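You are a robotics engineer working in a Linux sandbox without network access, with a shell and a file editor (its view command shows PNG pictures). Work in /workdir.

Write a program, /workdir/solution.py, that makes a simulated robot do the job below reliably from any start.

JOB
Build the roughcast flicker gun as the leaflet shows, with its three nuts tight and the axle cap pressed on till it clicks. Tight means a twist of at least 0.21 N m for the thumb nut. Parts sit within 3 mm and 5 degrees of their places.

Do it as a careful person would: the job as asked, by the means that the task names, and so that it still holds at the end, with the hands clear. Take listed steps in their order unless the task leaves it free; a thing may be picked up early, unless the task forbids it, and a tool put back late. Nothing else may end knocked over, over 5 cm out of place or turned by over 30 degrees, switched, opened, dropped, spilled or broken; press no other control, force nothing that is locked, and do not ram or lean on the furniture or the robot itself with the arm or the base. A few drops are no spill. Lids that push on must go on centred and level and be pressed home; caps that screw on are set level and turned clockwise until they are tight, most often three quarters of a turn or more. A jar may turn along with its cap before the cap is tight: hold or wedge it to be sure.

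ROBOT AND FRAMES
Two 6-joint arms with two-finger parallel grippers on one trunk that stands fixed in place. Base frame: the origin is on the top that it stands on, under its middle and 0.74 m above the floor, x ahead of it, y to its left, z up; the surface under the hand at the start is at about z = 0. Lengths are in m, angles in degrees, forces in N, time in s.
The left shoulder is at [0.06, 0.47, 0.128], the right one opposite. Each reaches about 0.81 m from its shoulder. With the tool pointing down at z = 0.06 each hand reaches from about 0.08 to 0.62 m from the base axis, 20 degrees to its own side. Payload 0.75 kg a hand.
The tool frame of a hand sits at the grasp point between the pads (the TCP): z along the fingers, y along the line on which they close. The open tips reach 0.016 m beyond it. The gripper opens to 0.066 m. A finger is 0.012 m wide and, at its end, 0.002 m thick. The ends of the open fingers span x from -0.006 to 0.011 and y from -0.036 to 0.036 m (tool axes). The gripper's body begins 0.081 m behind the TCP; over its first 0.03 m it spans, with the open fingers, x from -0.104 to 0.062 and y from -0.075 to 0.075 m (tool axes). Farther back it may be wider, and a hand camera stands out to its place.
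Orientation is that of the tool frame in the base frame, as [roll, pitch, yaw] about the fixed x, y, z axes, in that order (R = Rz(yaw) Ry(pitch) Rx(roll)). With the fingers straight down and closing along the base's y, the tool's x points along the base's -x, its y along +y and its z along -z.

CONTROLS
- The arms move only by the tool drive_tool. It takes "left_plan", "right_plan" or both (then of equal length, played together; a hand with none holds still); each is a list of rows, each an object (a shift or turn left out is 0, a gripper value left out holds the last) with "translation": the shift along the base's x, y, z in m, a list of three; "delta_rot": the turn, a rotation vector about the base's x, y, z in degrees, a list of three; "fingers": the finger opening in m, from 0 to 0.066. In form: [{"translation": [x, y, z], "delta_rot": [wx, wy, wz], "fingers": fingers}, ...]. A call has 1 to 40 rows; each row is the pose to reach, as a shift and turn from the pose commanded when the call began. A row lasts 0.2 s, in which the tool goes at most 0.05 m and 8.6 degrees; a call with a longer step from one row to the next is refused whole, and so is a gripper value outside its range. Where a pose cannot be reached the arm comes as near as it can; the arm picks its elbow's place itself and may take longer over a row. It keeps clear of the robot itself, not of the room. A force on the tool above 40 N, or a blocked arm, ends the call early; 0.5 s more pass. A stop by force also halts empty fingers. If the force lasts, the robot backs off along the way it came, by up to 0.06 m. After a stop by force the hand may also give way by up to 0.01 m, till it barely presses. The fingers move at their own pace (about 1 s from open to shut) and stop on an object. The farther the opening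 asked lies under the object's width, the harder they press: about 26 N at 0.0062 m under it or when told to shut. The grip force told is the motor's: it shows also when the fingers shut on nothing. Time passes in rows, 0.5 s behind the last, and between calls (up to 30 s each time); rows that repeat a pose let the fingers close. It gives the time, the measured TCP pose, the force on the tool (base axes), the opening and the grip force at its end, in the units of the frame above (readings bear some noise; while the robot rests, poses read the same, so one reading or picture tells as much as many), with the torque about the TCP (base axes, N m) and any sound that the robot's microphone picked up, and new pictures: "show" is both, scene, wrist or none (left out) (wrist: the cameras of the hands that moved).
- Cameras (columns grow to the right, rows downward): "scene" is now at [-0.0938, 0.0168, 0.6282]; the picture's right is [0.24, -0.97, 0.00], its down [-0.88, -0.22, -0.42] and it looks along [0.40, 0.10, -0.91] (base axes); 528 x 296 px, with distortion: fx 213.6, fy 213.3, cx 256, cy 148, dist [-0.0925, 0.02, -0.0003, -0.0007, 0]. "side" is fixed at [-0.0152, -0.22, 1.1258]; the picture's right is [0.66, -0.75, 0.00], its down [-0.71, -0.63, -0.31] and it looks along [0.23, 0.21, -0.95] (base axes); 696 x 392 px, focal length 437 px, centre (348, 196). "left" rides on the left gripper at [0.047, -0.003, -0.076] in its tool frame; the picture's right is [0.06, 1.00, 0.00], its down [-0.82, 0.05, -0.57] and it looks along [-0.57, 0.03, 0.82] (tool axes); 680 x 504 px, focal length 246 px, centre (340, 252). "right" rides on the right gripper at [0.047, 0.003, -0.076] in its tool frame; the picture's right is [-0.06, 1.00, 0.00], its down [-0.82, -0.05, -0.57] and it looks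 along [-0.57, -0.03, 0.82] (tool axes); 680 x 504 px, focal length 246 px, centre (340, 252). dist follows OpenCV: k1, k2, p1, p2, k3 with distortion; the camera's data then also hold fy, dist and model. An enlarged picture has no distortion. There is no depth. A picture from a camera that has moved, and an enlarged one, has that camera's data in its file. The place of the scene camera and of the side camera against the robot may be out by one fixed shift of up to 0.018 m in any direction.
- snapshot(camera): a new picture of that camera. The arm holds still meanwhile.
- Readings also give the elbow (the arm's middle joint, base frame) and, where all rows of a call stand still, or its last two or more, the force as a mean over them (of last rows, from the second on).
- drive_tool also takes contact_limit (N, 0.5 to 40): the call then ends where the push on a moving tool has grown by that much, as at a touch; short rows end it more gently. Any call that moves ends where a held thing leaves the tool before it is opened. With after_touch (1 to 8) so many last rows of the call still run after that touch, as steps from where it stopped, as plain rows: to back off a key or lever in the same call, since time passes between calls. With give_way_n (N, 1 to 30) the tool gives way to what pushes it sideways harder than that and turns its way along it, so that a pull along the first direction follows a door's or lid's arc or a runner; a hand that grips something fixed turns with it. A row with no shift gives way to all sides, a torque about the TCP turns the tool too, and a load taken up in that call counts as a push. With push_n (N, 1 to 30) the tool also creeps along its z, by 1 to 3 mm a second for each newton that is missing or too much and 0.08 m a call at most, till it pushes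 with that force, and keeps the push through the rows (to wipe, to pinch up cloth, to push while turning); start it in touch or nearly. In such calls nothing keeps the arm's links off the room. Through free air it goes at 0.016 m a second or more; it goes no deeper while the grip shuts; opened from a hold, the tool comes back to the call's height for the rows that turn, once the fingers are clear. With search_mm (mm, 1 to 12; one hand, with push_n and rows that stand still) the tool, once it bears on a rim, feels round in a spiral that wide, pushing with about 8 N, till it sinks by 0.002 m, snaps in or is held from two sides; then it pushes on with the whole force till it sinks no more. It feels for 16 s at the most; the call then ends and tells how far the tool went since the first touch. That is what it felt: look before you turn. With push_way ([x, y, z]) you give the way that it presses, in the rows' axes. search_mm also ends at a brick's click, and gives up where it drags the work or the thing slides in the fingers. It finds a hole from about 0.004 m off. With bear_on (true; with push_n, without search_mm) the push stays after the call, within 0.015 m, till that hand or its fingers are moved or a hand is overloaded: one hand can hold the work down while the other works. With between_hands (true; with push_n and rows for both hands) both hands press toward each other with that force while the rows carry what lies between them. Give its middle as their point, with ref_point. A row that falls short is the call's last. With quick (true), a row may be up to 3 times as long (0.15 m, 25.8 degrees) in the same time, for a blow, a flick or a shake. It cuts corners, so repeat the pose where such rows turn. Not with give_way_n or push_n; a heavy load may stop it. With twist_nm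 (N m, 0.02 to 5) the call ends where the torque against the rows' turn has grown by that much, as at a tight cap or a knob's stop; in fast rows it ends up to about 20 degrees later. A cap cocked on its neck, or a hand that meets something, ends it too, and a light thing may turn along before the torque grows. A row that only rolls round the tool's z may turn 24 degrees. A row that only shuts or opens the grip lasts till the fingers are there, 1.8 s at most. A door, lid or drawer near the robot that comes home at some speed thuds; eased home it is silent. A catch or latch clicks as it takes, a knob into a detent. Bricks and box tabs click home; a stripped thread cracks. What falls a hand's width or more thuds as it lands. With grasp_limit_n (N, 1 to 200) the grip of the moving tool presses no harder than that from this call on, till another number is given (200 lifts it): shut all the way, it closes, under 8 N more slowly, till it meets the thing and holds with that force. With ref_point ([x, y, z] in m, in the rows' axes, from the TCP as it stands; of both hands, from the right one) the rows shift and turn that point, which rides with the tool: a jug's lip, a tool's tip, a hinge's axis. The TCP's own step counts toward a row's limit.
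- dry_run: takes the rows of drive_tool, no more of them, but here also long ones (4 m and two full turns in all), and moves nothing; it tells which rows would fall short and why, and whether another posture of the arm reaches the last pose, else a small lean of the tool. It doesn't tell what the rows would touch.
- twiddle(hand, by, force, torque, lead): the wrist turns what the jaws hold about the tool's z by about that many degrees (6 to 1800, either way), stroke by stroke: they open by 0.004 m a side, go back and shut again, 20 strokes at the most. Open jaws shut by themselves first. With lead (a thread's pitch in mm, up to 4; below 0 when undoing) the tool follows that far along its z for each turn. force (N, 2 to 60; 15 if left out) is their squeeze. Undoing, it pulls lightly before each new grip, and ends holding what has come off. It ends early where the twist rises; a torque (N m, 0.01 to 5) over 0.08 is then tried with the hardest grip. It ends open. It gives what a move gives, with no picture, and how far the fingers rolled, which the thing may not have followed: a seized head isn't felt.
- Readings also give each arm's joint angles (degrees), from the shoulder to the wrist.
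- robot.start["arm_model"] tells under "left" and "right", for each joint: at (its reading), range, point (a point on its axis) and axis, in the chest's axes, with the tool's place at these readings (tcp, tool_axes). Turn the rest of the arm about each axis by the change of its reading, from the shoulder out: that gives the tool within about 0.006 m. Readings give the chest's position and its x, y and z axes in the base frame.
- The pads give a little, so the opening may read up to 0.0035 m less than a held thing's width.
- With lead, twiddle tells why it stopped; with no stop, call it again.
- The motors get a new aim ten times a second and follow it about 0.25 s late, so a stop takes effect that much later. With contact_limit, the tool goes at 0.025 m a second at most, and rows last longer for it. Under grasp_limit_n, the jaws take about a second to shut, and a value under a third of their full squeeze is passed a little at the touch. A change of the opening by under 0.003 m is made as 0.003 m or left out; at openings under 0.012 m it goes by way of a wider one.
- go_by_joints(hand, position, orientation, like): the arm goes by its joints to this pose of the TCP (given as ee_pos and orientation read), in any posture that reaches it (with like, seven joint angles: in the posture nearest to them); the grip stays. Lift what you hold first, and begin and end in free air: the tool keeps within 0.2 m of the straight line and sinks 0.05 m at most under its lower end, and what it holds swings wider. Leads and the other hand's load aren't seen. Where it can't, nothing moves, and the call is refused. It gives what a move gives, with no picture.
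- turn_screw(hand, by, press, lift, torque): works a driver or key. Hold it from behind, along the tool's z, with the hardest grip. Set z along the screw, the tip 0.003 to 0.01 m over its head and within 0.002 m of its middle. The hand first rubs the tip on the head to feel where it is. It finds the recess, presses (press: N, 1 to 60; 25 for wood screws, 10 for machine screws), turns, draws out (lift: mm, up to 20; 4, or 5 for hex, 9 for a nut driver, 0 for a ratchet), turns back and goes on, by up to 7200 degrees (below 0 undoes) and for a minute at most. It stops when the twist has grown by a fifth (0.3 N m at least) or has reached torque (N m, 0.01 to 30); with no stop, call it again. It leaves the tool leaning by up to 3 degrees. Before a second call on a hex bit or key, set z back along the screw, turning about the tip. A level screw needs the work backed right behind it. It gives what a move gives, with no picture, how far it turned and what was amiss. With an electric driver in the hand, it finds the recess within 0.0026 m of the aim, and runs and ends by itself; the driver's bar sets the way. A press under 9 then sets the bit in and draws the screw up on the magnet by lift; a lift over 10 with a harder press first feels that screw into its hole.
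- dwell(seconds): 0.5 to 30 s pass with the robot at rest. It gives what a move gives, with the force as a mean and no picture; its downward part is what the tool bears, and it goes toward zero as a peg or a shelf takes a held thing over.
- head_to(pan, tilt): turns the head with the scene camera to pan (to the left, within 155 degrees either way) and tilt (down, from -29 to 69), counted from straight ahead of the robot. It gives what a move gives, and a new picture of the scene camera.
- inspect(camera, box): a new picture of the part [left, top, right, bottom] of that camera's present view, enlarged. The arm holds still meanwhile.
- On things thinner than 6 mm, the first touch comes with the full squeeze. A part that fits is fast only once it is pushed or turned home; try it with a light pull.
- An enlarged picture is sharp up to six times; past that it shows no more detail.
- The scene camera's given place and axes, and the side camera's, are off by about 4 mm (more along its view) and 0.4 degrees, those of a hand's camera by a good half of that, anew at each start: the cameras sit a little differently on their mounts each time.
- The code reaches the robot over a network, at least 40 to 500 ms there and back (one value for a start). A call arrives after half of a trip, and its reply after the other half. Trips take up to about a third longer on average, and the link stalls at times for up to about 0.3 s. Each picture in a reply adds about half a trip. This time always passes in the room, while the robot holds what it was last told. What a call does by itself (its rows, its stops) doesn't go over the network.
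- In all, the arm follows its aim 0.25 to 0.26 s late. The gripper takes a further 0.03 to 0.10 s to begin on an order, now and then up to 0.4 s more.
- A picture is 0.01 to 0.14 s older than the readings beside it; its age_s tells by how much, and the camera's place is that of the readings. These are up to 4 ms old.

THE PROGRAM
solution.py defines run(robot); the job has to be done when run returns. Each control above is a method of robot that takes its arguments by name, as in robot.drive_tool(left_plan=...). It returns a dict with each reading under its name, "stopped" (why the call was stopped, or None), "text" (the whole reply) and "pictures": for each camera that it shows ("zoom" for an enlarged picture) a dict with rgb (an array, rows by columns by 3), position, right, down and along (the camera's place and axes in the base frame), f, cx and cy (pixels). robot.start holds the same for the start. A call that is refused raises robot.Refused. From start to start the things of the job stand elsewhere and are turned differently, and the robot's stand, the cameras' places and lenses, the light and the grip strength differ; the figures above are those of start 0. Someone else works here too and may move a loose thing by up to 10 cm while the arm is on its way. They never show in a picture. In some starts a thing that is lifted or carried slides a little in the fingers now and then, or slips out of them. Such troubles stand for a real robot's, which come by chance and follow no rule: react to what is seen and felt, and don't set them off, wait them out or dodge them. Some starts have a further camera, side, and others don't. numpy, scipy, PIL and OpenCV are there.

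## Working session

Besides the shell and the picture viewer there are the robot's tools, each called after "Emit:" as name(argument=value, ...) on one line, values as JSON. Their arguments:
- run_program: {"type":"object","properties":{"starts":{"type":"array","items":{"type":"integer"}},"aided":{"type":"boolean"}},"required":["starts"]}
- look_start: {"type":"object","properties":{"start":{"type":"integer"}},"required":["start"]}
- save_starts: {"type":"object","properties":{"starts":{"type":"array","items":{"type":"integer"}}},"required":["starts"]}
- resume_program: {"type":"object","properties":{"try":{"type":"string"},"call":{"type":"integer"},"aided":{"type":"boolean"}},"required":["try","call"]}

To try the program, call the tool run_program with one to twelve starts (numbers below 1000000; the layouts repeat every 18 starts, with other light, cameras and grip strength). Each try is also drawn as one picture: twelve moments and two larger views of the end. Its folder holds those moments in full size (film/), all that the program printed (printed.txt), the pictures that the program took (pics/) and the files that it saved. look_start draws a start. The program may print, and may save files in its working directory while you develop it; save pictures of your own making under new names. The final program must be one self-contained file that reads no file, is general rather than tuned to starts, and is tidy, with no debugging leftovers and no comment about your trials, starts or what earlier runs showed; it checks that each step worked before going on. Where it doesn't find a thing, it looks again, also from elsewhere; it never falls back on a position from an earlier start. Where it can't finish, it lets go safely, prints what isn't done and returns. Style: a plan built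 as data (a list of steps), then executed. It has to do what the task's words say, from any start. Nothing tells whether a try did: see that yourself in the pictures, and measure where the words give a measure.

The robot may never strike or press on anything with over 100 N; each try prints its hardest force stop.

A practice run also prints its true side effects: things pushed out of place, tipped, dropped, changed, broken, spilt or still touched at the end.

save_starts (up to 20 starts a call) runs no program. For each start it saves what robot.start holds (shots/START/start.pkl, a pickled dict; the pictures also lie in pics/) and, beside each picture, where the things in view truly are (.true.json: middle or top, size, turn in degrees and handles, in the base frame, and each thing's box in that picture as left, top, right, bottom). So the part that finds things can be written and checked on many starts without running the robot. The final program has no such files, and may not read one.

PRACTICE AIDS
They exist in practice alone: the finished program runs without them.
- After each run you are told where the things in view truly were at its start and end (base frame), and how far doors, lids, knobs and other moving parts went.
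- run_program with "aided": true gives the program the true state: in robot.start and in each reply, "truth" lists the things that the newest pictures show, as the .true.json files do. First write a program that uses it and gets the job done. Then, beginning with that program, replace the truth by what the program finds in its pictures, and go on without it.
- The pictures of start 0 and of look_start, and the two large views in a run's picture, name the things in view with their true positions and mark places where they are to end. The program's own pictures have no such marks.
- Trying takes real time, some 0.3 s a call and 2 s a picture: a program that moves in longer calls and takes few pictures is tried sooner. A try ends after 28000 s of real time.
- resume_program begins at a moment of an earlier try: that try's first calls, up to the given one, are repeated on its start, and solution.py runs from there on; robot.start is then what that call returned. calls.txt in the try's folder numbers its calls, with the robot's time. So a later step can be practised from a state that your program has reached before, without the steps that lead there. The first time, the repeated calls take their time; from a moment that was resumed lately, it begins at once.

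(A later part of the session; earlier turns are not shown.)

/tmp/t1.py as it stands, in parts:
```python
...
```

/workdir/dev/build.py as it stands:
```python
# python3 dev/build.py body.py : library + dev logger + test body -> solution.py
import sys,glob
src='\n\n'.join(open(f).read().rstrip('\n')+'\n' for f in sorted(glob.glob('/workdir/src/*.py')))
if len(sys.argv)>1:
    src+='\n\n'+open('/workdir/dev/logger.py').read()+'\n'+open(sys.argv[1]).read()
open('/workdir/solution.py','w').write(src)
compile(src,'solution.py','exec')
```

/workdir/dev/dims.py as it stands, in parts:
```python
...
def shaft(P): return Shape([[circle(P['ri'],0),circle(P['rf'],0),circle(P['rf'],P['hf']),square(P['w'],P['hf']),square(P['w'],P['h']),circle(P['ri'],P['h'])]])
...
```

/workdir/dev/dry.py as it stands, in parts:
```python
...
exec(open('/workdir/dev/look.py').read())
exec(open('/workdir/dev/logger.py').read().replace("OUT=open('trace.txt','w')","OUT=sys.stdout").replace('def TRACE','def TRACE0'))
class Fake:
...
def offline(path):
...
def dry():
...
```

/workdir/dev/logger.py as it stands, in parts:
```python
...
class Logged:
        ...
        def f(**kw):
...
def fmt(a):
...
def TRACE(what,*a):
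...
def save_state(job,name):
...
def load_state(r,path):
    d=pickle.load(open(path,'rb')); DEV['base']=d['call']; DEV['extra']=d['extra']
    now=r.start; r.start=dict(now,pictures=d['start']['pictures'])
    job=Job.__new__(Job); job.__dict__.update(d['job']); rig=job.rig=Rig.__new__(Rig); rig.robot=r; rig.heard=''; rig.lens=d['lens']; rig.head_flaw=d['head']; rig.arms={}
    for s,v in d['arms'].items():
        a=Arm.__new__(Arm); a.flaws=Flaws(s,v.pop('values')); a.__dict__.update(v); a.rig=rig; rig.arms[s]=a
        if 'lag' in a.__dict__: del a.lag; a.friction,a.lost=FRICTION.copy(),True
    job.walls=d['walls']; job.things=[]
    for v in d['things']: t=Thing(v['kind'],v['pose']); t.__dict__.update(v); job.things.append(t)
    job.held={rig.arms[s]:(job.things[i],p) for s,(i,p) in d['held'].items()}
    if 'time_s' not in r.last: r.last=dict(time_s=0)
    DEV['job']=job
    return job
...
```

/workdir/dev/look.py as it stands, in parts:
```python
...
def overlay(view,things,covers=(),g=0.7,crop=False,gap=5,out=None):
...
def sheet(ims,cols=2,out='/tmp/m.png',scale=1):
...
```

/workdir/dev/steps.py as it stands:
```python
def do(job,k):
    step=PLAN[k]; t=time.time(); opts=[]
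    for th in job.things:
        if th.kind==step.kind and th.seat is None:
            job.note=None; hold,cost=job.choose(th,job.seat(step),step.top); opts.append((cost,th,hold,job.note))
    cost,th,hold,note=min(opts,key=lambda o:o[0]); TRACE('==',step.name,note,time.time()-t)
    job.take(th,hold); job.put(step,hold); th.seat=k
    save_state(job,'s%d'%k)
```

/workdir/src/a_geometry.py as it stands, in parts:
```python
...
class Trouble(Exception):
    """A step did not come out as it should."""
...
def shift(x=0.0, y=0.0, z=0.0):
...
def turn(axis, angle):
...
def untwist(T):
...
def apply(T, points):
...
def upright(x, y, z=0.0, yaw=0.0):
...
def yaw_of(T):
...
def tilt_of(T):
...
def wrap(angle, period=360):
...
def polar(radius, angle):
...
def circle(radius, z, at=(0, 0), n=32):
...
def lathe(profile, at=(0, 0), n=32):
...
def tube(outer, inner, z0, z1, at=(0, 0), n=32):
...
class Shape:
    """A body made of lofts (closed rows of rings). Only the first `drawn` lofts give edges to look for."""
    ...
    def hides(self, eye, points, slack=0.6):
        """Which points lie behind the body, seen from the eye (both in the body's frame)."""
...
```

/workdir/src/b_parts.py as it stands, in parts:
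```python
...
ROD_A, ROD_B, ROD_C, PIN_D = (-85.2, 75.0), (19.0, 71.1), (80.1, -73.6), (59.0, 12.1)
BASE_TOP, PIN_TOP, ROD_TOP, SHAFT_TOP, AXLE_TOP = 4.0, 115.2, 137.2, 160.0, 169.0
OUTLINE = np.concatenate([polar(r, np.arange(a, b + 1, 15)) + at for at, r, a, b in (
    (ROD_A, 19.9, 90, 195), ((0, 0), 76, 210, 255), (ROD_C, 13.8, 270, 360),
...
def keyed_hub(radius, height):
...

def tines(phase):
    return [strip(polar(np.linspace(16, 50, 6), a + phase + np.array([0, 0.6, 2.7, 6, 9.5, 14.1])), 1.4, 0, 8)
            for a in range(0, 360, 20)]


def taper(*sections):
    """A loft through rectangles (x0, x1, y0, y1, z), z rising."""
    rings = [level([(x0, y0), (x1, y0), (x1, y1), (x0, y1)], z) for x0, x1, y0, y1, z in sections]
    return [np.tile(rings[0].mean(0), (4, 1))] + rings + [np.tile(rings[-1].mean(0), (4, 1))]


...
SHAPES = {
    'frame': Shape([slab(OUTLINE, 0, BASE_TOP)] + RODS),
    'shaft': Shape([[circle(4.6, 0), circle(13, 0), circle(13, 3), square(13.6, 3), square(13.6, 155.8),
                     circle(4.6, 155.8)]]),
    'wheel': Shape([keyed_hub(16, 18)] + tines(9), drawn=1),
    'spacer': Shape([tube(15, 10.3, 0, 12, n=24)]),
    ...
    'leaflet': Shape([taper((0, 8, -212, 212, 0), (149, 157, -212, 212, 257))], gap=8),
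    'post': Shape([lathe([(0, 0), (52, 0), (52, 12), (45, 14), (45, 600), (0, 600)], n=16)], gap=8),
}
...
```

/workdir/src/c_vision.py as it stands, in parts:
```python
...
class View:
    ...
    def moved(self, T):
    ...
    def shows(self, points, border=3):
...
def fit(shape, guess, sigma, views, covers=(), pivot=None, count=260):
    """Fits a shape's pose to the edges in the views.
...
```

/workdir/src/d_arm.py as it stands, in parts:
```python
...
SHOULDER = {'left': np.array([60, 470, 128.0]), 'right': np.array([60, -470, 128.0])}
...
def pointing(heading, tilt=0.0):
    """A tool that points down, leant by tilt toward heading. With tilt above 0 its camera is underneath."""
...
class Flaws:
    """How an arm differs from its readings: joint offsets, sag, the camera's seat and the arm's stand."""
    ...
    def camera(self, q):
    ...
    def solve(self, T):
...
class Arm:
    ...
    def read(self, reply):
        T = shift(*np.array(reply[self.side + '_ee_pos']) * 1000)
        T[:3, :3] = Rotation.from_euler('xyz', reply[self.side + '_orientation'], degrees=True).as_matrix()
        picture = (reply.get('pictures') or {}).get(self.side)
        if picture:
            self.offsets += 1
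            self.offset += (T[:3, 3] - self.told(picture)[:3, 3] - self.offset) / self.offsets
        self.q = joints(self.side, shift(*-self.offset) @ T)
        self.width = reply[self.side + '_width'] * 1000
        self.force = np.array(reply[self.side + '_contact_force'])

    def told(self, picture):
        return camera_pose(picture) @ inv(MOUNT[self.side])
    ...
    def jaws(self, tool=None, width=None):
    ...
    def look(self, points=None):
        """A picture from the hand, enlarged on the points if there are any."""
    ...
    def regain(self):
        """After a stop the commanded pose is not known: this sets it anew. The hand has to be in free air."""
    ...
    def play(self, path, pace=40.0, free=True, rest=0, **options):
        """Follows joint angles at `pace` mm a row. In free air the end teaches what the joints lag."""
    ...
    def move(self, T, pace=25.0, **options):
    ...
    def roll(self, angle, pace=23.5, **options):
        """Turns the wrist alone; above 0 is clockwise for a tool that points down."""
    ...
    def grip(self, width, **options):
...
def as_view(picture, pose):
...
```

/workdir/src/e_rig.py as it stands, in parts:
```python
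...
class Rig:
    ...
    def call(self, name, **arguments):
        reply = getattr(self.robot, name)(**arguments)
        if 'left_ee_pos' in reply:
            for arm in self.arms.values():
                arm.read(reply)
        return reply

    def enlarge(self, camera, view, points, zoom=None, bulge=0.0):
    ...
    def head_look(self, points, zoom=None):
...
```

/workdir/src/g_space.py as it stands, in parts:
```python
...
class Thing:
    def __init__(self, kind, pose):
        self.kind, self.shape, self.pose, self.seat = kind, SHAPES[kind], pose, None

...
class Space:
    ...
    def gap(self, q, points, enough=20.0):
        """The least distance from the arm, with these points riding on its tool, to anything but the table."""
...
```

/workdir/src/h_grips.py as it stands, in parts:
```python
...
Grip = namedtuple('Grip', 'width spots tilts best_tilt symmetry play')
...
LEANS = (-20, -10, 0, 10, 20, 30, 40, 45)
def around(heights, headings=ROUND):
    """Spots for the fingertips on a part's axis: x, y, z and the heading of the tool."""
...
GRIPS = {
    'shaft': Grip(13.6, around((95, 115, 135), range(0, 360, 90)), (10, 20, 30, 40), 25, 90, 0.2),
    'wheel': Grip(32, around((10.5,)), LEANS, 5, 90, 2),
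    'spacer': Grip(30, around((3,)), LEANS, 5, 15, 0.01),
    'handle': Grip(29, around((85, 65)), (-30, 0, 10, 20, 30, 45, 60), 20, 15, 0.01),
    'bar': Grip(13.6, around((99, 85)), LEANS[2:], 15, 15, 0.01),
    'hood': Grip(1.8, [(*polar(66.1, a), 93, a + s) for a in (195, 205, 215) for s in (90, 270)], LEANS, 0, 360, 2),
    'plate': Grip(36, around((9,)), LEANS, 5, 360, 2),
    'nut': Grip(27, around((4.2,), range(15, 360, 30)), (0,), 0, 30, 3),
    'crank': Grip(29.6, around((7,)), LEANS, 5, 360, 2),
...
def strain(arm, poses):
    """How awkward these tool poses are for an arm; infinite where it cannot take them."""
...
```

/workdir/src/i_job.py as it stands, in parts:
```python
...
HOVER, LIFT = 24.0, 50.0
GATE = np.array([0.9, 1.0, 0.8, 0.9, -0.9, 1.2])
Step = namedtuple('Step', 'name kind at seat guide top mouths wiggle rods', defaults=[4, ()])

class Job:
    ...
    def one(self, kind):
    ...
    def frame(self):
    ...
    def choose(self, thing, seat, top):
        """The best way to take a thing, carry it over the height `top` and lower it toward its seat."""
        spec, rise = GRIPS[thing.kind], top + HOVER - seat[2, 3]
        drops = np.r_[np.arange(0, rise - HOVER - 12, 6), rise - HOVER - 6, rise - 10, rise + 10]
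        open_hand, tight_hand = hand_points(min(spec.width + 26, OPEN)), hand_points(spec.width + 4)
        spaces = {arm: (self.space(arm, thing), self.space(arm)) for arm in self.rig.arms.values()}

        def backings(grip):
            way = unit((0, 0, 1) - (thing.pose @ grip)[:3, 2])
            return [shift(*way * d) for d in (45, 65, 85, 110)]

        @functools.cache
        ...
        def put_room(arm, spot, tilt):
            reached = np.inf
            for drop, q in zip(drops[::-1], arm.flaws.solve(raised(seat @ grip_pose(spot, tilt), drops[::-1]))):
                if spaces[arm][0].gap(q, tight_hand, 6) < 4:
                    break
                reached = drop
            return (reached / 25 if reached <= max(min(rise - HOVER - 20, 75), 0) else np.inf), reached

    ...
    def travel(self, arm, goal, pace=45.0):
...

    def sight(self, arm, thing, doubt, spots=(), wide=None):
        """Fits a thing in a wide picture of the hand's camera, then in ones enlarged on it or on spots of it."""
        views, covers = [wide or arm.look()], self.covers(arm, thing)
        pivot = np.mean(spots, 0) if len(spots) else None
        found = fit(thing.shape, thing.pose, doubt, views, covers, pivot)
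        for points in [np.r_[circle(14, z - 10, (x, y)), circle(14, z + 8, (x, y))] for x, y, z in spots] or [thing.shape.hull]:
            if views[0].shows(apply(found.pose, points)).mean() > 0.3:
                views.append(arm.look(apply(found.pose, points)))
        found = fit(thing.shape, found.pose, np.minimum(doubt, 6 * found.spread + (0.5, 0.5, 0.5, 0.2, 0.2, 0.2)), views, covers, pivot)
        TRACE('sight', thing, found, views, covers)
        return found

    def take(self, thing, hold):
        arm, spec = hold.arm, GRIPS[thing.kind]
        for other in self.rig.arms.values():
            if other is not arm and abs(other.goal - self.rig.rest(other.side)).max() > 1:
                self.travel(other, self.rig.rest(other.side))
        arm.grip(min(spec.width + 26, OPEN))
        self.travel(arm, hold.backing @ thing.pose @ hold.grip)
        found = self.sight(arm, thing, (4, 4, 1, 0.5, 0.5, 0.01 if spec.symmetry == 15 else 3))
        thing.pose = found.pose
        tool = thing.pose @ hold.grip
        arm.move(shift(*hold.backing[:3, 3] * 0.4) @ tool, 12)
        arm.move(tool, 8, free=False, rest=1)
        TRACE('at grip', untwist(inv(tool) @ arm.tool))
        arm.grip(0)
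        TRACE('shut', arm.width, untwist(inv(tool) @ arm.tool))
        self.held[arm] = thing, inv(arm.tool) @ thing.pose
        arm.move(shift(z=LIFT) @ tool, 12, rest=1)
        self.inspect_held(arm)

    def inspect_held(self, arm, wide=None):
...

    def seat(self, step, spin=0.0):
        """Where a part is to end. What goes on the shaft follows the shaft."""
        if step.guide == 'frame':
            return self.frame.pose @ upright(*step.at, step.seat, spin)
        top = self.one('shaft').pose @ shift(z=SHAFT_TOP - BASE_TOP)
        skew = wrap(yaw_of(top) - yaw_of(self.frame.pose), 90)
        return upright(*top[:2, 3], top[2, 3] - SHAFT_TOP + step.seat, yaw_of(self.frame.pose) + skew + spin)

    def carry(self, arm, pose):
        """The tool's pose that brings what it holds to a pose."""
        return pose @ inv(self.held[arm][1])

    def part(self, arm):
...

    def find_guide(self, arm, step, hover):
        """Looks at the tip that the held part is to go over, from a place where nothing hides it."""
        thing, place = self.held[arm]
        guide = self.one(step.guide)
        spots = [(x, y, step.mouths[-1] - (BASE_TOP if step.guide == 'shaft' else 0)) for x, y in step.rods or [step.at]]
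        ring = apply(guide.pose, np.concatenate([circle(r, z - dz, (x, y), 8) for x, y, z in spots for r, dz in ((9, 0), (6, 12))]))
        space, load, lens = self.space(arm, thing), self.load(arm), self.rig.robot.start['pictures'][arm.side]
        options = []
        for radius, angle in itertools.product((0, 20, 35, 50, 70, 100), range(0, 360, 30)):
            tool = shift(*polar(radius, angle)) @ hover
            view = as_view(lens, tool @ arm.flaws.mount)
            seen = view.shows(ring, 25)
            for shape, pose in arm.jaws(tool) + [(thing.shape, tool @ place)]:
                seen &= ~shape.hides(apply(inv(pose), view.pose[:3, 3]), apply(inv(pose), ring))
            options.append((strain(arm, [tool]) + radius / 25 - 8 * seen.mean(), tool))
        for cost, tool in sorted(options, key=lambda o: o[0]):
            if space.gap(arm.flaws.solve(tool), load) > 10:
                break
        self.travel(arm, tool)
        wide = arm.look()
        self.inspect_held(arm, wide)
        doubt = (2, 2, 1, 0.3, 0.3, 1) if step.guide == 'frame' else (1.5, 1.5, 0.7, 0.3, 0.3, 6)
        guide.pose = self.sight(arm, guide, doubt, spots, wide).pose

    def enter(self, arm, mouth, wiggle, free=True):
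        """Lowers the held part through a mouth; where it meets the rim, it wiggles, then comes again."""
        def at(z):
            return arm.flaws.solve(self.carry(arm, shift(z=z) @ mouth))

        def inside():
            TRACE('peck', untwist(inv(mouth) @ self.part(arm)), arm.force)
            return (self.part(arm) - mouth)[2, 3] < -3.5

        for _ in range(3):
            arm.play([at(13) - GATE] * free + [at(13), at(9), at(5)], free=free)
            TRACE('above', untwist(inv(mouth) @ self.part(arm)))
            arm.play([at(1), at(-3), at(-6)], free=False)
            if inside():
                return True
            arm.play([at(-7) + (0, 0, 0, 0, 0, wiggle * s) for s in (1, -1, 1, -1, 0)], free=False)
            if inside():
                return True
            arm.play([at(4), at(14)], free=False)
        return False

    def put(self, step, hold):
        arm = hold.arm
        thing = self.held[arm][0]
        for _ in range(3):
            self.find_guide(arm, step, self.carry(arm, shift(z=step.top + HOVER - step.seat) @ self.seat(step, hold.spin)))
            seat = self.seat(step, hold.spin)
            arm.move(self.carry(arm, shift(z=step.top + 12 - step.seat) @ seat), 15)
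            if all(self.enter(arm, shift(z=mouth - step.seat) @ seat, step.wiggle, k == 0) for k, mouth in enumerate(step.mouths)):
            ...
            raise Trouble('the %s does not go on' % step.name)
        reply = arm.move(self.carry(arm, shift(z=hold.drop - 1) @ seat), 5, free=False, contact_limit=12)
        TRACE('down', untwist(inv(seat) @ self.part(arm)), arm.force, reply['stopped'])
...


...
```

View /tmp/m.png

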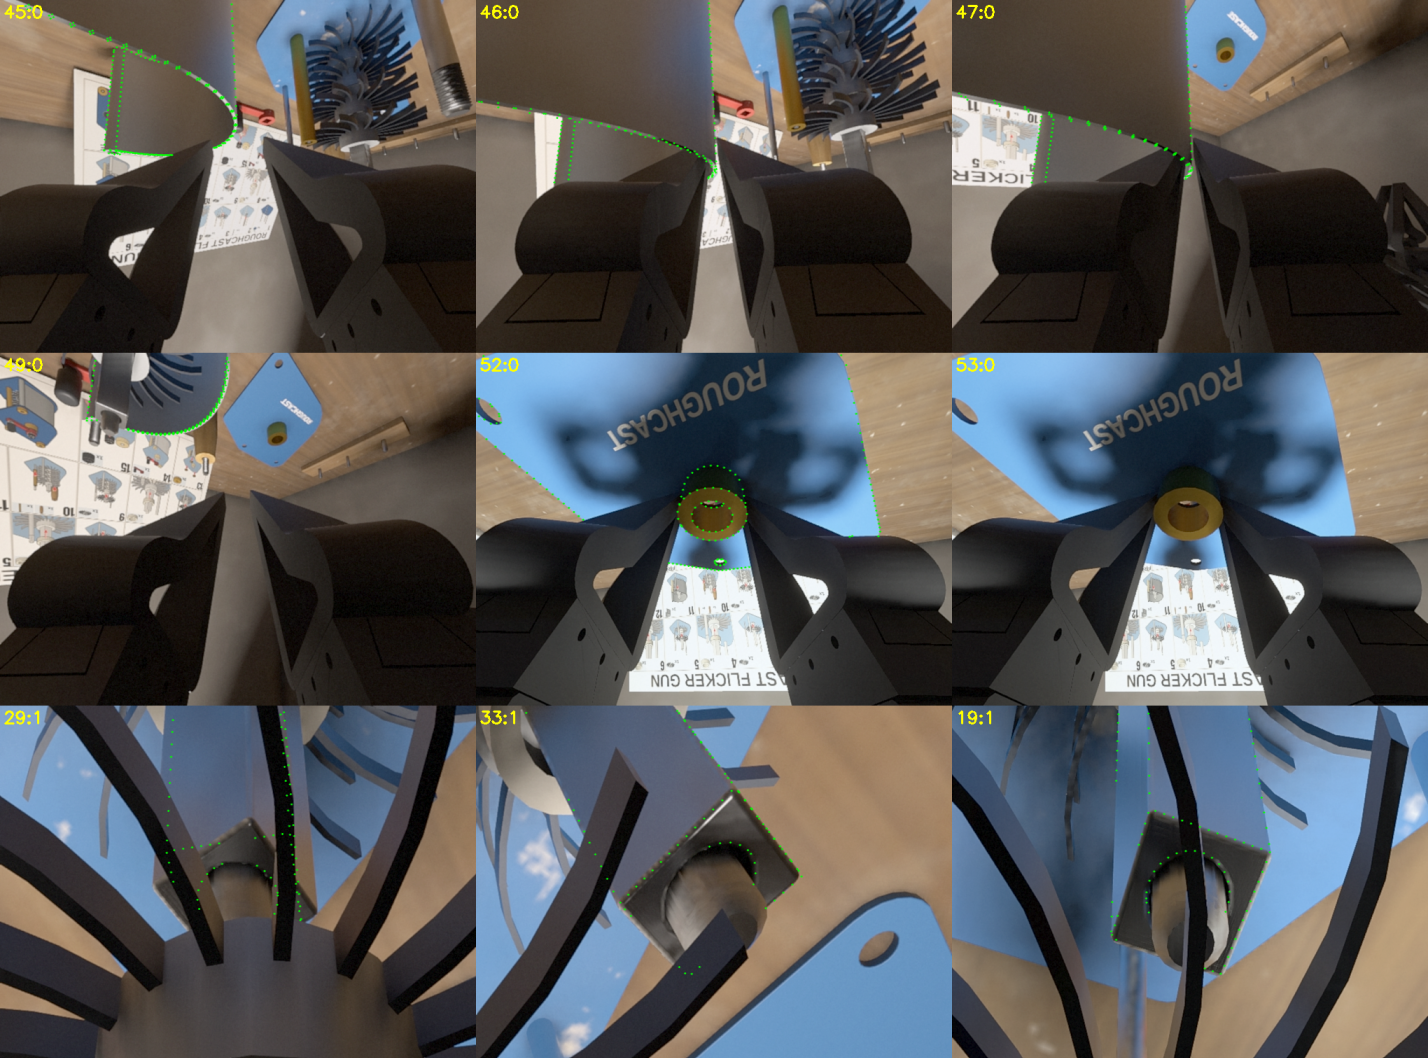

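```bash
cd /workdir; python3 - <<'E'
s=open('src/b_parts.py').read()
a=s.index("def tines("); b=s.index("def taper(")
s=s[:a]+s[b:]
s=s.replace("Shape([keyed_hub(16, 18)] + tines(9), drawn=1)","Shape([keyed_hub(16, 18), tube(51, 16, 0, 8, n=24)], drawn=1)")
s=s.replace("BASE_TOP, PIN_TOP, ROD_TOP, SHAFT_TOP, AXLE_TOP = 4.0, 115.2, 137.2, 160.0, 169.0","BASE_TOP, PIN_TOP, ROD_TOP, SHAFT_TOP, AXLE_TOP = 4.0, 115.2, 137.2, 160.0, 169.0\nPITCH = 1.25")
open('src/b_parts.py','w').write(s)
s=open('src/d_arm.py').read()
s=s.replace("        self.force = np.array(reply[self.side + '_contact_force'])\n","        self.force = np.array(reply[self.side + '_contact_force'])\n        self.torque = -T[:3, 2] @ reply[self.side + '_ft_torque']\n")
open('src/d_arm.py','w').write(s)
s=open('src/e_rig.py').read()
s=s.replace("                arm.read(reply)\n        return reply","                arm.read(reply)\n        self.heard += str(reply.get('heard', ''))\n        return reply")
open('src/e_rig.py','w').write(s)
s=open('src/h_grips.py').read()
s=s.replace("[(*polar(66.1, a), 93, a + s) for a in (195, 205, 215) for s in (90, 270)]","[(*polar(66.1, a), 93, a + s) for a in range(165, 271, 15) for s in (90, 270)]")
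s=s.replace("'nut': Grip(27, around((4.2,), range(15, 360, 30)), (0,), 0, 30, 3)","'nut': Grip(27, [(*polar(2.5, h), 3, h) for h in range(15, 360, 30)], (0, 6, 12), 0, 30, 3)")
open('src/h_grips.py','w').write(s)
s=open('src/i_job.py').read()
s=s.replace("""Step = namedtuple('Step', 'name kind at seat guide top mouths wiggle rods', defaults=[4, ()])""","""Step = namedtuple('Step', 'name kind at seat guide top mouths finish wiggle', defaults=['lower', 4])""")
s=s.replace("spaces[arm][0].gap(q, tight_hand, 6) < 4","spaces[arm][0].gap(q, tight_hand, 6) < 2.8")
a=s.index("    def sight(self"); b=s.index("    def take(self")
s=s[:a]+'''    def sight(self, arm, thing, doubt, spot=None, wide=None):
        """Fits a thing in a wide picture of the hand's camera and in one enlarged on it, or on a spot of it."""
        views, covers = [wide or arm.look()], self.covers(arm, thing)
        rough = fit(thing.shape, thing.pose, doubt, views, covers, spot)
        points = thing.shape.hull if spot is None else np.r_[circle(14, -10), circle(14, 8)] + spot
        points = apply(rough.pose if rough.score > 0.45 else thing.pose, points)
        if views[0].shows(points).mean() > 0.3:
            views.append(arm.look(points))
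        if thing.kind == 'hood':
            views.append(self.rig.head_look(points))
        found = max(fit(thing.shape, thing.pose, doubt, views, covers, spot),
                    fit(thing.shape, rough.pose, np.minimum(doubt, 6 * rough.spread + 0.3), views, covers, spot), key=lambda f: f.score)
        TRACE('sight', thing, found, views, covers)
        return found

    def shift_gun(self, thing, pose):
        """Moves the frame and all that is on it as one of them is seen to have moved."""
        change = pose @ inv(thing.pose)
        change = upright(*(pose - turn('z', yaw_of(change)) @ thing.pose)[:2, 3], 0, yaw_of(change))
        for other in self.things:
            if other.fitted:
                other.pose = change @ other.pose

    def locate_gun(self, arm):
        thing = next((t for t in self.things if t.kind == 'plate' and t.fitted), self.frame)
        views, covers = [self.rig.head_look(apply(thing.pose, thing.shape.hull))], self.covers(arm, thing)
        found = fit(thing.shape, thing.pose, (3, 3, 0.3, 0.05, 0.05, 2), views, covers)
        TRACE('sight', thing, found, views, covers)
        if found.score > 0.45:
            self.shift_gun(thing, found.pose)

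'''+s[b:]
a=s.index("    def seat(self"); b=s.index("    def carry(")
s=s[:a]+'''    def seat(self, step, spin=0.0):
        """Where a part is to end. What goes on the shaft follows the shaft."""
        if step.guide != 'shaft':
            return upright(*apply(self.frame.pose, (*step.at, step.top))[:2], step.seat, yaw_of(self.frame.pose) + spin)
        top = self.one('shaft').pose @ shift(z=SHAFT_TOP - BASE_TOP)
        skew = wrap(yaw_of(top) - yaw_of(self.frame.pose), 90)
        return upright(*top[:2, 3], step.seat, yaw_of(self.frame.pose) + skew + spin)

'''+s[b:]
a=s.index("    def find_guide("); b=s.index("    def enter(")
s=s[:a]+'''    def find_guide(self, arm, step, hover):
        """Looks at the held part, and at the tip that it is to go over from a place where nothing hides that."""
        thing, place = self.held[arm]
        if step.guide is None:
            self.locate_gun(arm)
            self.travel(arm, hover)
            return self.inspect_held(arm)
        if step.guide == 'shaft':
            guide, spot, doubt = self.one('shaft'), (0, 0, SHAFT_TOP - BASE_TOP), (1.5, 1.5, 0.5, 0.3, 0.3, 6)
        elif step.guide == 'frame':
            guide, spot, doubt = self.frame, (*step.at, step.mouths[0]), (2, 2, 0.5, 0.1, 0.1, 1)
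        else:
            guide = Thing('tip', self.frame.pose @ shift(*step.at, step.top - ROD_TOP))
            spot, doubt = (0, 0, ROD_TOP), (1.5, 1.5, 0.5, 0.01, 0.01, 0.01)
        ring = apply(guide.pose, np.r_[circle(10, 0, n=8), circle(7, -12, n=8)] + spot)
        space, load, lens = self.space(arm, thing), self.load(arm), self.rig.robot.start['pictures'][arm.side]
        options = []
        for radius, angle in itertools.product((0, 20, 35, 50, 70, 100), range(0, 360, 30)):
            tool = shift(*polar(radius, angle)) @ hover
            view = as_view(lens, tool @ arm.flaws.mount)
            seen = view.shows(ring, 25)
            for shape, pose in arm.jaws(tool) + [(thing.shape, tool @ place)]:
                seen &= ~shape.hides(apply(inv(pose), view.pose[:3, 3]), apply(inv(pose), ring))
            options.append((strain(arm, [tool]) + radius / 25 - 12 * seen.mean(), tool))
        for cost, tool in sorted(options, key=lambda o: o[0]):
            if space.gap(arm.flaws.solve(tool), load) > 10:
                break
        self.travel(arm, tool)
        wide = arm.look()
        self.inspect_held(arm, wide)
        found = self.sight(arm, guide, doubt, spot, wide)
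        if guide.kind == 'shaft':
            guide.pose = found.pose
        else:
            guide.pose = guide.pose @ shift(*spot)
            self.shift_gun(Thing('tip', guide.pose), found.pose @ shift(*spot))
            guide.pose = guide.pose @ inv(shift(*spot))

'''+s[b:]
s=s.replace('''            guide.pose = guide.pose @ shift(*spot)
            self.shift_gun(Thing('tip', guide.pose), found.pose @ shift(*spot))
            guide.pose = guide.pose @ inv(shift(*spot))
''','''            self.shift_gun(guide.pose @ shift(*spot), found.pose @ shift(*spot))
''').replace('''    def shift_gun(self, thing, pose):
        """Moves the frame and all that is on it as one of them is seen to have moved."""
        change = pose @ inv(thing.pose)
        change = upright(*(pose - turn('z', yaw_of(change)) @ thing.pose)[:2, 3], 0, yaw_of(change))
''','''    def shift_gun(self, old, new):
        """Slides the frame and all that is on it over the table, as some pose on it is seen to have changed."""
        spin = yaw_of(new @ inv(old))
        change = upright(*(new - turn('z', spin) @ old)[:2, 3], 0, spin)
''').replace("self.shift_gun(thing, found.pose)","self.shift_gun(thing.pose, found.pose)")
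a=s.index("        reply = arm.move(self.carry(arm, shift(z=hold.drop - 1)")
s=s[:a]+'''        getattr(self, step.finish)(step, hold, seat)
        thing.fitted = True
        tool = arm.tool
        back = shift(*-tool[:3, 2] * 10, ) @ tool
        arm.move(shift(z=max(AXLE_TOP + 25 - back[2, 3], 30)) @ back, 15, rest=1)
        thing.pose = self.sight(arm, thing, (1, 1, 2, 0.5, 0.5, 4)).pose

    def release(self, arm, pose):
        thing = self.held.pop(arm)[0]
        arm.grip(GRIPS[thing.kind].width + 12)
        thing.pose = pose

    def lower(self, step, hold, seat):
        """Lets the part down as far as there is room for the hand; it slides the rest of the way."""
        reply = hold.arm.move(self.carry(hold.arm, shift(z=hold.drop - 1) @ seat), 5, free=False, contact_limit=12)
        TRACE('down', untwist(inv(seat) @ self.part(hold.arm)), hold.arm.force, reply['stopped'])
        self.release(hold.arm, seat)

    def point(self, step, hold, seat):
        """Turns the crank, and the shaft with it, to where the leaflet has it."""
        arm, wanted = hold.arm, upright(*seat[:3, 3], yaw_of(self.frame.pose))
        arm.move(self.carry(arm, shift(z=5) @ wanted), 4, free=False)
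        self.inspect_held(arm)
        self.lower(step, hold, wanted)

    def press(self, step, hold, seat):
        """Pushes the cap down, harder and harder, till it clicks."""
        arm, self.rig.heard = hold.arm, ''
        for depth in range(0, 60, 5):
            reply = arm.play([arm.flaws.solve(self.carry(arm, shift(z=-depth) @ seat))], 3, free=False)
            TRACE('press', depth, untwist(inv(seat) @ self.part(arm)), arm.force, self.rig.heard)
            if 'click' in self.rig.heard or reply['stopped']:
                break
        arm.move(self.carry(arm, seat), 8, free=False)
        self.release(arm, seat)

    def regrip(self, arm, nut, roll):
        """Takes a nut on its rod anew, with the wrist's axis through it and as upright as the reach allows."""
        def posture():
            middle = apply(nut.pose, (0, 0, 9))
            heading = np.degrees(np.arctan2(*(middle - SHOULDER[arm.side])[1::-1]))
            for tilt in range(18):
                q = arm.flaws.solve(shift(*middle) @ pointing(heading, tilt) @ shift(z=-9.5 - tilt / 4))
                if q[2] > 26:
                    break
            return np.r_[q[:5], roll]

        self.covers(arm, nut)
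        del self.held[arm]
        arm.play([arm.goal], fingers=50, rest=1, free=False)
        arm.play([arm.goal - GATE], free=False)
        arm.regain()
        arm.roll(roll - GATE[5] - arm.goal[5])
        nut.pose = upright(*nut.pose[:3, 3], yaw_of(nut.pose))
        found = self.sight(arm, nut, (1.5, 1.5, 1.5, 0.2, 0.2, 7))
        self.shift_gun(shift(*nut.pose[:3, 3]), shift(*found.pose[:3, 3]))
        nut.pose = found.pose
        arm.play([posture() - GATE, posture()], rest=1, free=False)
        TRACE('regrip', arm.q - posture(), arm.q, untwist(inv(arm.tool) @ nut.pose)[:3], 180 - tilt_of(arm.tool))
        arm.grip(0)
        self.held[arm] = nut, inv(arm.tool) @ nut.pose

    def screw(self, step, hold, seat):
        """Runs a nut down with whole strokes of the wrist, then tightens it by small steps."""
        arm, idle = hold.arm, []
        nut = self.held[arm][0]
        arm.play([arm.flaws.solve(self.carry(arm, shift(z=5) @ seat))], 4, free=False)
        self.covers(arm, nut)
        for _ in range(14):
            near = nut.pose[2, 3] < step.seat + 2 * PITCH
            reply = arm.roll(165 - arm.goal[5], 8.5 if near else 23.5, twist_nm=0.15)
            TRACE('stroke', arm.q[5], arm.torque, arm.width, arm.force, reply['stopped'])
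            if not reply['stopped']:
                idle.append(arm.torque)
            elif near:
                self.regrip(arm, nut, -35)
                for _ in range(20):
                    arm.roll(4)
                    TRACE('tighten', arm.q[5], arm.torque, arm.width, arm.force)
                    if arm.torque > np.median(idle) + TIGHT:
                        return self.release(arm, self.part(arm))
            self.regrip(arm, nut, -165)
        raise Trouble('a nut does not get tight')


TIGHT = 0.3
AXLE, ON_SHAFT = (0, 0), ('shaft', AXLE_TOP, [SHAFT_TOP])
PLAN = [
    Step('square shaft', 'shaft', AXLE, 4, 'frame', AXLE_TOP, [AXLE_TOP]),
    Step('first wheel', 'wheel', AXLE, 7, *ON_SHAFT),
    Step('first spacer', 'spacer', AXLE, 25, *ON_SHAFT),
    Step('second wheel', 'wheel', AXLE, 37, *ON_SHAFT),
    Step('second spacer', 'spacer', AXLE, 55, *ON_SHAFT),
    Step('third wheel', 'wheel', AXLE, 67, *ON_SHAFT),
    Step('third spacer', 'spacer', AXLE, 85, *ON_SHAFT),
    Step('fourth wheel', 'wheel', AXLE, 97, *ON_SHAFT),
    Step('handle', 'handle', ROD_A, 4, 'frame', ROD_TOP, [ROD_TOP]),
    Step('flicker bar', 'bar', PIN_D, 4, 'frame', PIN_TOP + 20, [PIN_TOP]),
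    Step('hood', 'hood', AXLE, 4, None, AXLE_TOP, [ROD_TOP], wiggle=1.2),
    Step('upper plate', 'plate', AXLE, 117, None, AXLE_TOP, [SHAFT_TOP, ROD_TOP], wiggle=2),
    Step('first nut', 'nut', ROD_A, 121, 'tip', ROD_TOP, [ROD_TOP], 'screw'),
    Step('second nut', 'nut', ROD_B, 121, 'tip', ROD_TOP, [ROD_TOP], 'screw'),
    Step('third nut', 'nut', ROD_C, 121, 'tip', ROD_TOP, [ROD_TOP], 'screw'),
    Step('crank', 'crank', AXLE, 143, *ON_SHAFT, 'point'),
    Step('axle cap', 'cap', AXLE, 160, 'tip', AXLE_TOP, [AXLE_TOP], 'press'),
]
'''
s=s.replace("shift(*-tool[:3, 2] * 10, )","shift(*-tool[:3, 2] * 10)")
open('src/i_job.py','w').write(s)
s=open('src/g_space.py').read()
s=s.replace("self.kind, self.shape, self.pose, self.seat = kind, SHAPES[kind], pose, None","self.kind, self.shape, self.pose, self.fitted = kind, SHAPES[kind], pose, kind == 'frame'")
open('src/g_space.py','w').write(s)
s=open('dev/logger.py').read()
s=s.replace("t.__dict__.update(v); job.things.append(t)","t.__dict__.update(v); t.fitted=t.fitted or v.get('seat') is not None; job.things.append(t)")
open('dev/logger.py','w').write(s)
open('dev/steps.py','w').write('''def do(job,k):
    step=PLAN[k]; t=time.time(); opts=[]
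    for th in job.things:
        if th.kind==step.kind and not th.fitted:
            job.note=None; hold,cost=job.choose(th,job.seat(step),step.top); opts.append((cost,th,hold,job.note))
    cost,th,hold,note=min(opts,key=lambda o:o[0]); TRACE('==',step.name,note,time.time()-t)
    job.take(th,hold); job.put(step,hold)
    save_state(job,'s%d'%k)
''')
E
cat > /tmp/t.py <<'E'
exec(open('/workdir/dev/dry.py').read())
job=offline('runs/016_start5/state_s11.pkl')
for k in range(12,17):
    step=PLAN[k]; opts=[]
    for th in job.things:
        if th.kind==step.kind and not th.fitted:
            job.note=None; hold,cost=job.choose(th,job.seat(step),step.top); opts.append((cost,th,hold,job.note)); print(step.name,fmt(th.pose),fmt(job.note))
    cost,th,hold,note=min(opts,key=lambda o:o[0]); th.fitted=True; th.pose=job.seat(step)
E
python3 /tmp/t.py
```

```text
first nut <137.0 169.0 0.0 y-35.0 t0.0> (left (1.77 -1.77 3 315) (1.77 -1.77 3 45) 0 0.00 0.00 0.00 0.00)
first nut <194.0 50.0 0.0 y-61.0 t0.0> (left (-0.65 -2.41 3 255) (-0.65 -2.41 3 45) 0 0.00 0.20 0.00 0.00)
first nut <96.9 -2.2 0.0 y0.0 t0.0> None
second nut <194.0 50.0 0.0 y-61.0 t0.0> (left (-0.65 2.41 3 105) (-0.65 2.41 3 45) 12 0.00 2.10 0.30 0.00)
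second nut <96.9 -2.2 0.0 y0.0 t0.0> None
third nut <96.9 -2.2 0.0 y0.0 t0.0> None
crank <496.9 53.8 0.0 y-88.0 t0.0> None
axle cap <102.1 -154.6 0.0 y0.0 t0.0> None
```

```bash
cd /workdir; cat > /tmp/t.py <<'E'
exec(open('/tmp/t1.py').read().split("if __name__")[0])
r,rig,o,looks=load(5)
job_values=pickle.load(open('runs/016_start5/state_s11.pkl','rb'))['arms']
ims=[]
post=SHAPES['post']
for s,q,v in looks:
    v.pose=Flaws(s,job_values[s]['values']).camera(q)
    n=v.shows(np.array([(0,0,z) for z in range(0,300,20)])).sum()
    if n>6: ims.append((n,overlay(v,[(post,np.eye(4))],g=0.45,gap=8)))
ims.sort(key=lambda a:-a[0]); print([i[0] for i in ims])
sheet([i[1] for i in ims[:4]],2)
E
python3 /tmp/t.py
```

```text
[np.int64(14), np.int64(14), np.int64(14), np.int64(14), np.int64(8), np.int64(7)]
```

View /tmp/m.png

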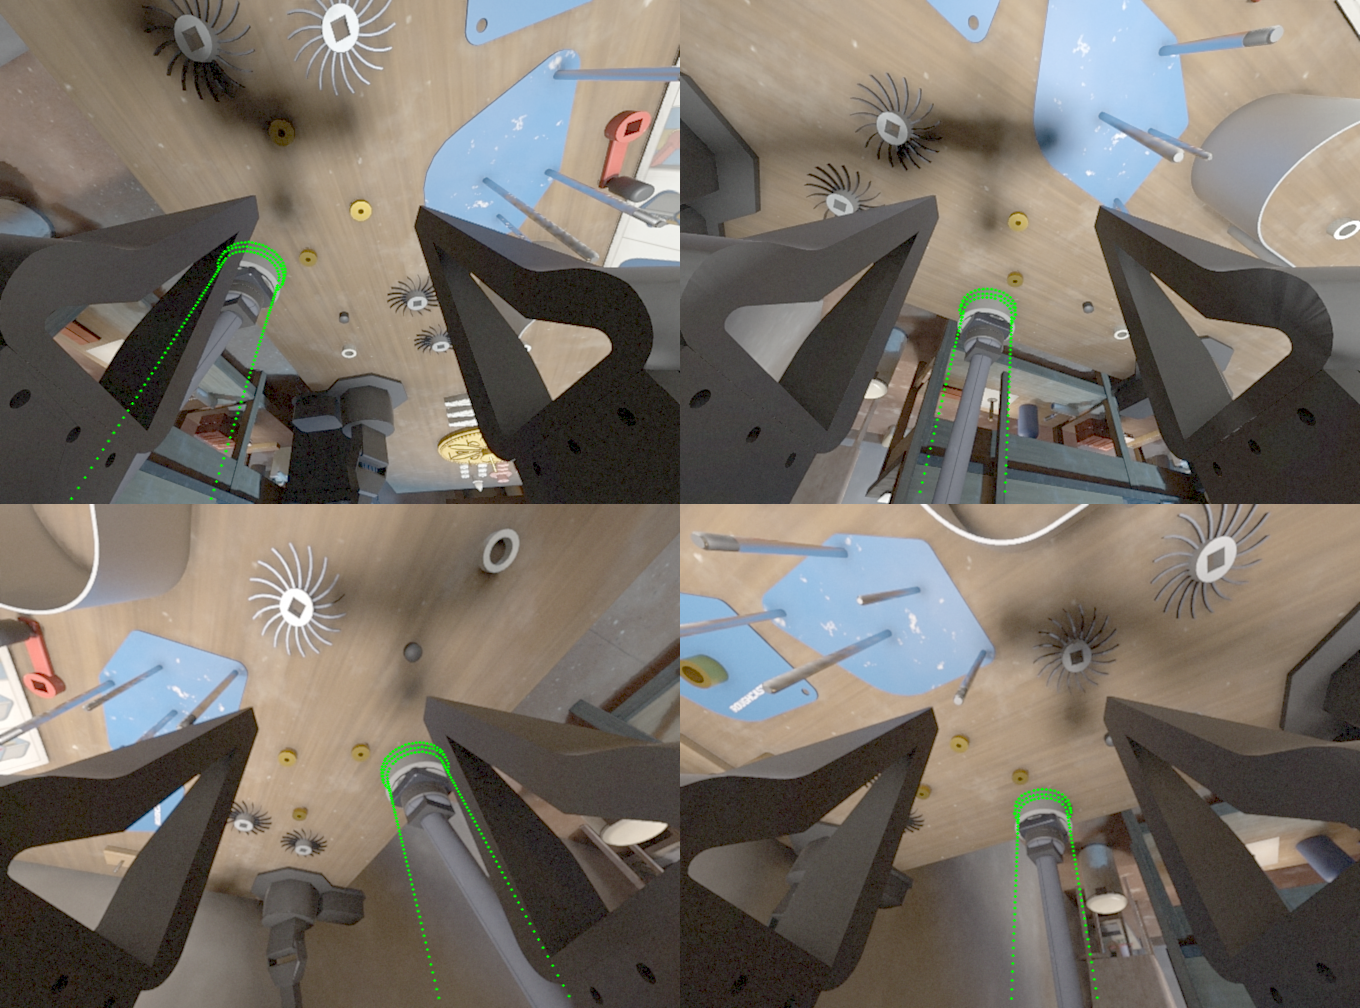

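```bash
cd /workdir; python3 - <<'E'
s=open('src/b_parts.py').read()
s=s.replace("lathe([(0, 0), (52, 0), (52, 12), (45, 14), (45, 600), (0, 600)], n=16)","lathe([(0, 0), (52, 0), (52, 62), (34, 70), (34, 110), (24, 120), (24, 600), (0, 600)], n=16)")
open('src/b_parts.py','w').write(s)
s=open('src/h_grips.py').read()
s=s.replace("range(15, 360, 30)], (0, 6, 12), 0, 30, 3)","range(15, 360, 30)], LEANS, 0, 30, 3)").replace("[(*polar(2.5, h), 3, h) for h in range(15, 360, 30)]","around((3,), range(15, 360, 30))")
open('src/h_grips.py','w').write(s)
s=open('src/i_job.py').read()
s=s.replace("np.r_[np.arange(0, rise - HOVER - 12, 6), rise - HOVER - 6, rise - 10, rise + 10]","np.r_[np.arange(0, rise - HOVER, 6), rise - 10, rise + 10]")
s=s.replace('''        self.covers(arm, nut)
        for _ in range(14):
            near''','''        for _ in range(14):
            self.regrip(arm, nut, -165)
            near''').replace("            self.regrip(arm, nut, -165)\n        raise Trouble('a nut","        raise Trouble('a nut")
open('src/i_job.py','w').write(s)
E
python3 /tmp/t.py >/dev/null 2>&1; cat > /tmp/t.py <<'E'
exec(open('/workdir/dev/dry.py').read())
job=offline('runs/016_start5/state_s11.pkl')
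for k in range(12,17):
    step=PLAN[k]; opts=[]
    for th in job.things:
        if th.kind==step.kind and not th.fitted:
            job.note=None; hold,cost=job.choose(th,job.seat(step),step.top); opts.append((cost,th,hold,job.note)); print(step.name,fmt(th.pose),fmt(job.note))
    cost,th,hold,note=min(opts,key=lambda o:o[0]); th.fitted=True; th.pose=job.seat(step)
E
python3 /tmp/t.py
```

```text
first nut <137.0 169.0 0.0 y-35.0 t0.0> (left (0 0 3 315) (0 0 3 45) 0 0.00 0.00 0.00 0.00)
first nut <194.0 50.0 0.0 y-61.0 t0.0> (left (0 0 3 255) (0 0 3 45) 0 0.00 0.20 0.00 0.00)
first nut <96.9 -2.2 0.0 y0.0 t0.0> (left (0 0 3 345) (0 0 3 105) -10 0.00 0.70 0.10 0.00)
second nut <194.0 50.0 0.0 y-61.0 t0.0> (left (0 0 3 345) (0 0 3 45) 20 0.00 1.40 0.00 0.00)
second nut <96.9 -2.2 0.0 y0.0 t0.0> (left (0 0 3 315) (0 0 3 255) -20 0.00 2.00 0.00 0.00)
third nut <96.9 -2.2 0.0 y0.0 t0.0> (right (0 0 3 345) (0 0 3 135) -10 0.00 0.60 0.10 0.00)
crank <496.9 53.8 0.0 y-88.0 t0.0> None
axle cap <102.1 -154.6 0.0 y0.0 t0.0> (left (0 0 3 270) (0 0 3 30) 20 0.00 1.30 0.00 0.00)
```

```bash
cd /workdir; cat > /tmp/b.py <<'E'
def go(r):
    job=load_state(r,'/workdir/runs/016_start5/state_s11.pkl')
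    for k in range(12,15): do(job,k)
E
cat dev/steps.py /tmp/b.py > /tmp/body.py; python3 dev/build.py /tmp/body.py
```

```text
(no output)
```

Emit:
resume_program(try="016_start5", call=383, aided=true)

```text
start 5: the program ran to its end; ended at 928 s after 173 calls; force stops 0; side effects: fg cover is still touched; picture: runs/024_start5/film.png
truly, at the start (base frame, m): flicker gun frame middle [0.357, 0.043, 0.085], turned -85.0 degrees; square shaft middle [0.315, 0.46, 0.092], turned -90.0 degrees; spring comb wheel middle [0.226, 0.229, 0.009], turned -88.0 degrees; nylon spacer middle [0.342, -0.471, 0.006], turned -41.0 degrees; spring comb wheel middle [0.097, 0.266, 0.009], turned -1.0 degrees; nylon spacer middle [0.08, -0.261, 0.006], turned -97.0 degrees; spring comb wheel middle [0.238, -0.145, 0.009], turned -99.0 degrees; nylon spacer middle [0.424, -0.358, 0.006], turned 70.0 degrees; spring comb wheel middle [0.264, -0.286, 0.009], turned -91.0 degrees; flicker bar middle [0.38, 0.46, 0.07], turned -90.0 degrees; wooden carrying handle middle [0.301, 0.353, 0.056], turned -158.0 degrees; curved hood middle [0.412, -0.161, 0.056], turned -89.0 degrees; upper side plate middle [0.428, 0.277, 0.013], turned -90.0 degrees; crank middle [0.498, 0.023, 0.025], turned -88.0 degrees; thumb nut middle [0.137, 0.169, 0.007], turned -35.0 degrees; thumb nut middle [0.194, 0.05, 0.007], turned -61.0 degrees
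truly, at the end (base frame, m): flicker gun frame middle [0.358, 0.044, 0.085], turned -85.0 degrees; square shaft middle [0.354, 0.038, 0.082], turned 177.0 degrees; spring comb wheel middle [0.354, 0.038, 0.016], turned -93.0 degrees; spring comb wheel middle [0.354, 0.039, 0.046], turned -93.0 degrees; nylon spacer middle [0.354, 0.038, 0.031], turned -31.0 degrees; spring comb wheel middle [0.354, 0.038, 0.106], turned -94.0 degrees; wooden carrying handle middle [0.423, 0.129, 0.06], turned -174.0 degrees; curved hood middle [0.354, 0.028, 0.06], turned -85.0 degrees; upper side plate middle [0.359, 0.044, 0.13], turned -85.0 degrees; crank middle [0.498, 0.023, 0.025], turned -88.0 degrees; thumb nut middle [0.422, 0.129, 0.128], turned -66.0 degrees; thumb nut middle [0.427, 0.025, 0.128], turned -32.0 degrees; thumb nut middle [0.096, -0.002, 0.007], turned -148.0 degrees; axle cap middle [0.103, -0.154, 0.008], turned 118.0 degrees; flicker gun leaflet middle [0.626, -0.005, 0.133], turned -90.0 degrees; long plaster leaf middle [0.305, -0.56, 0.01], turned 0.0 degrees
Trouble('the left arm cannot reach a pose')
wall 232 cpu 14 calls 173
```

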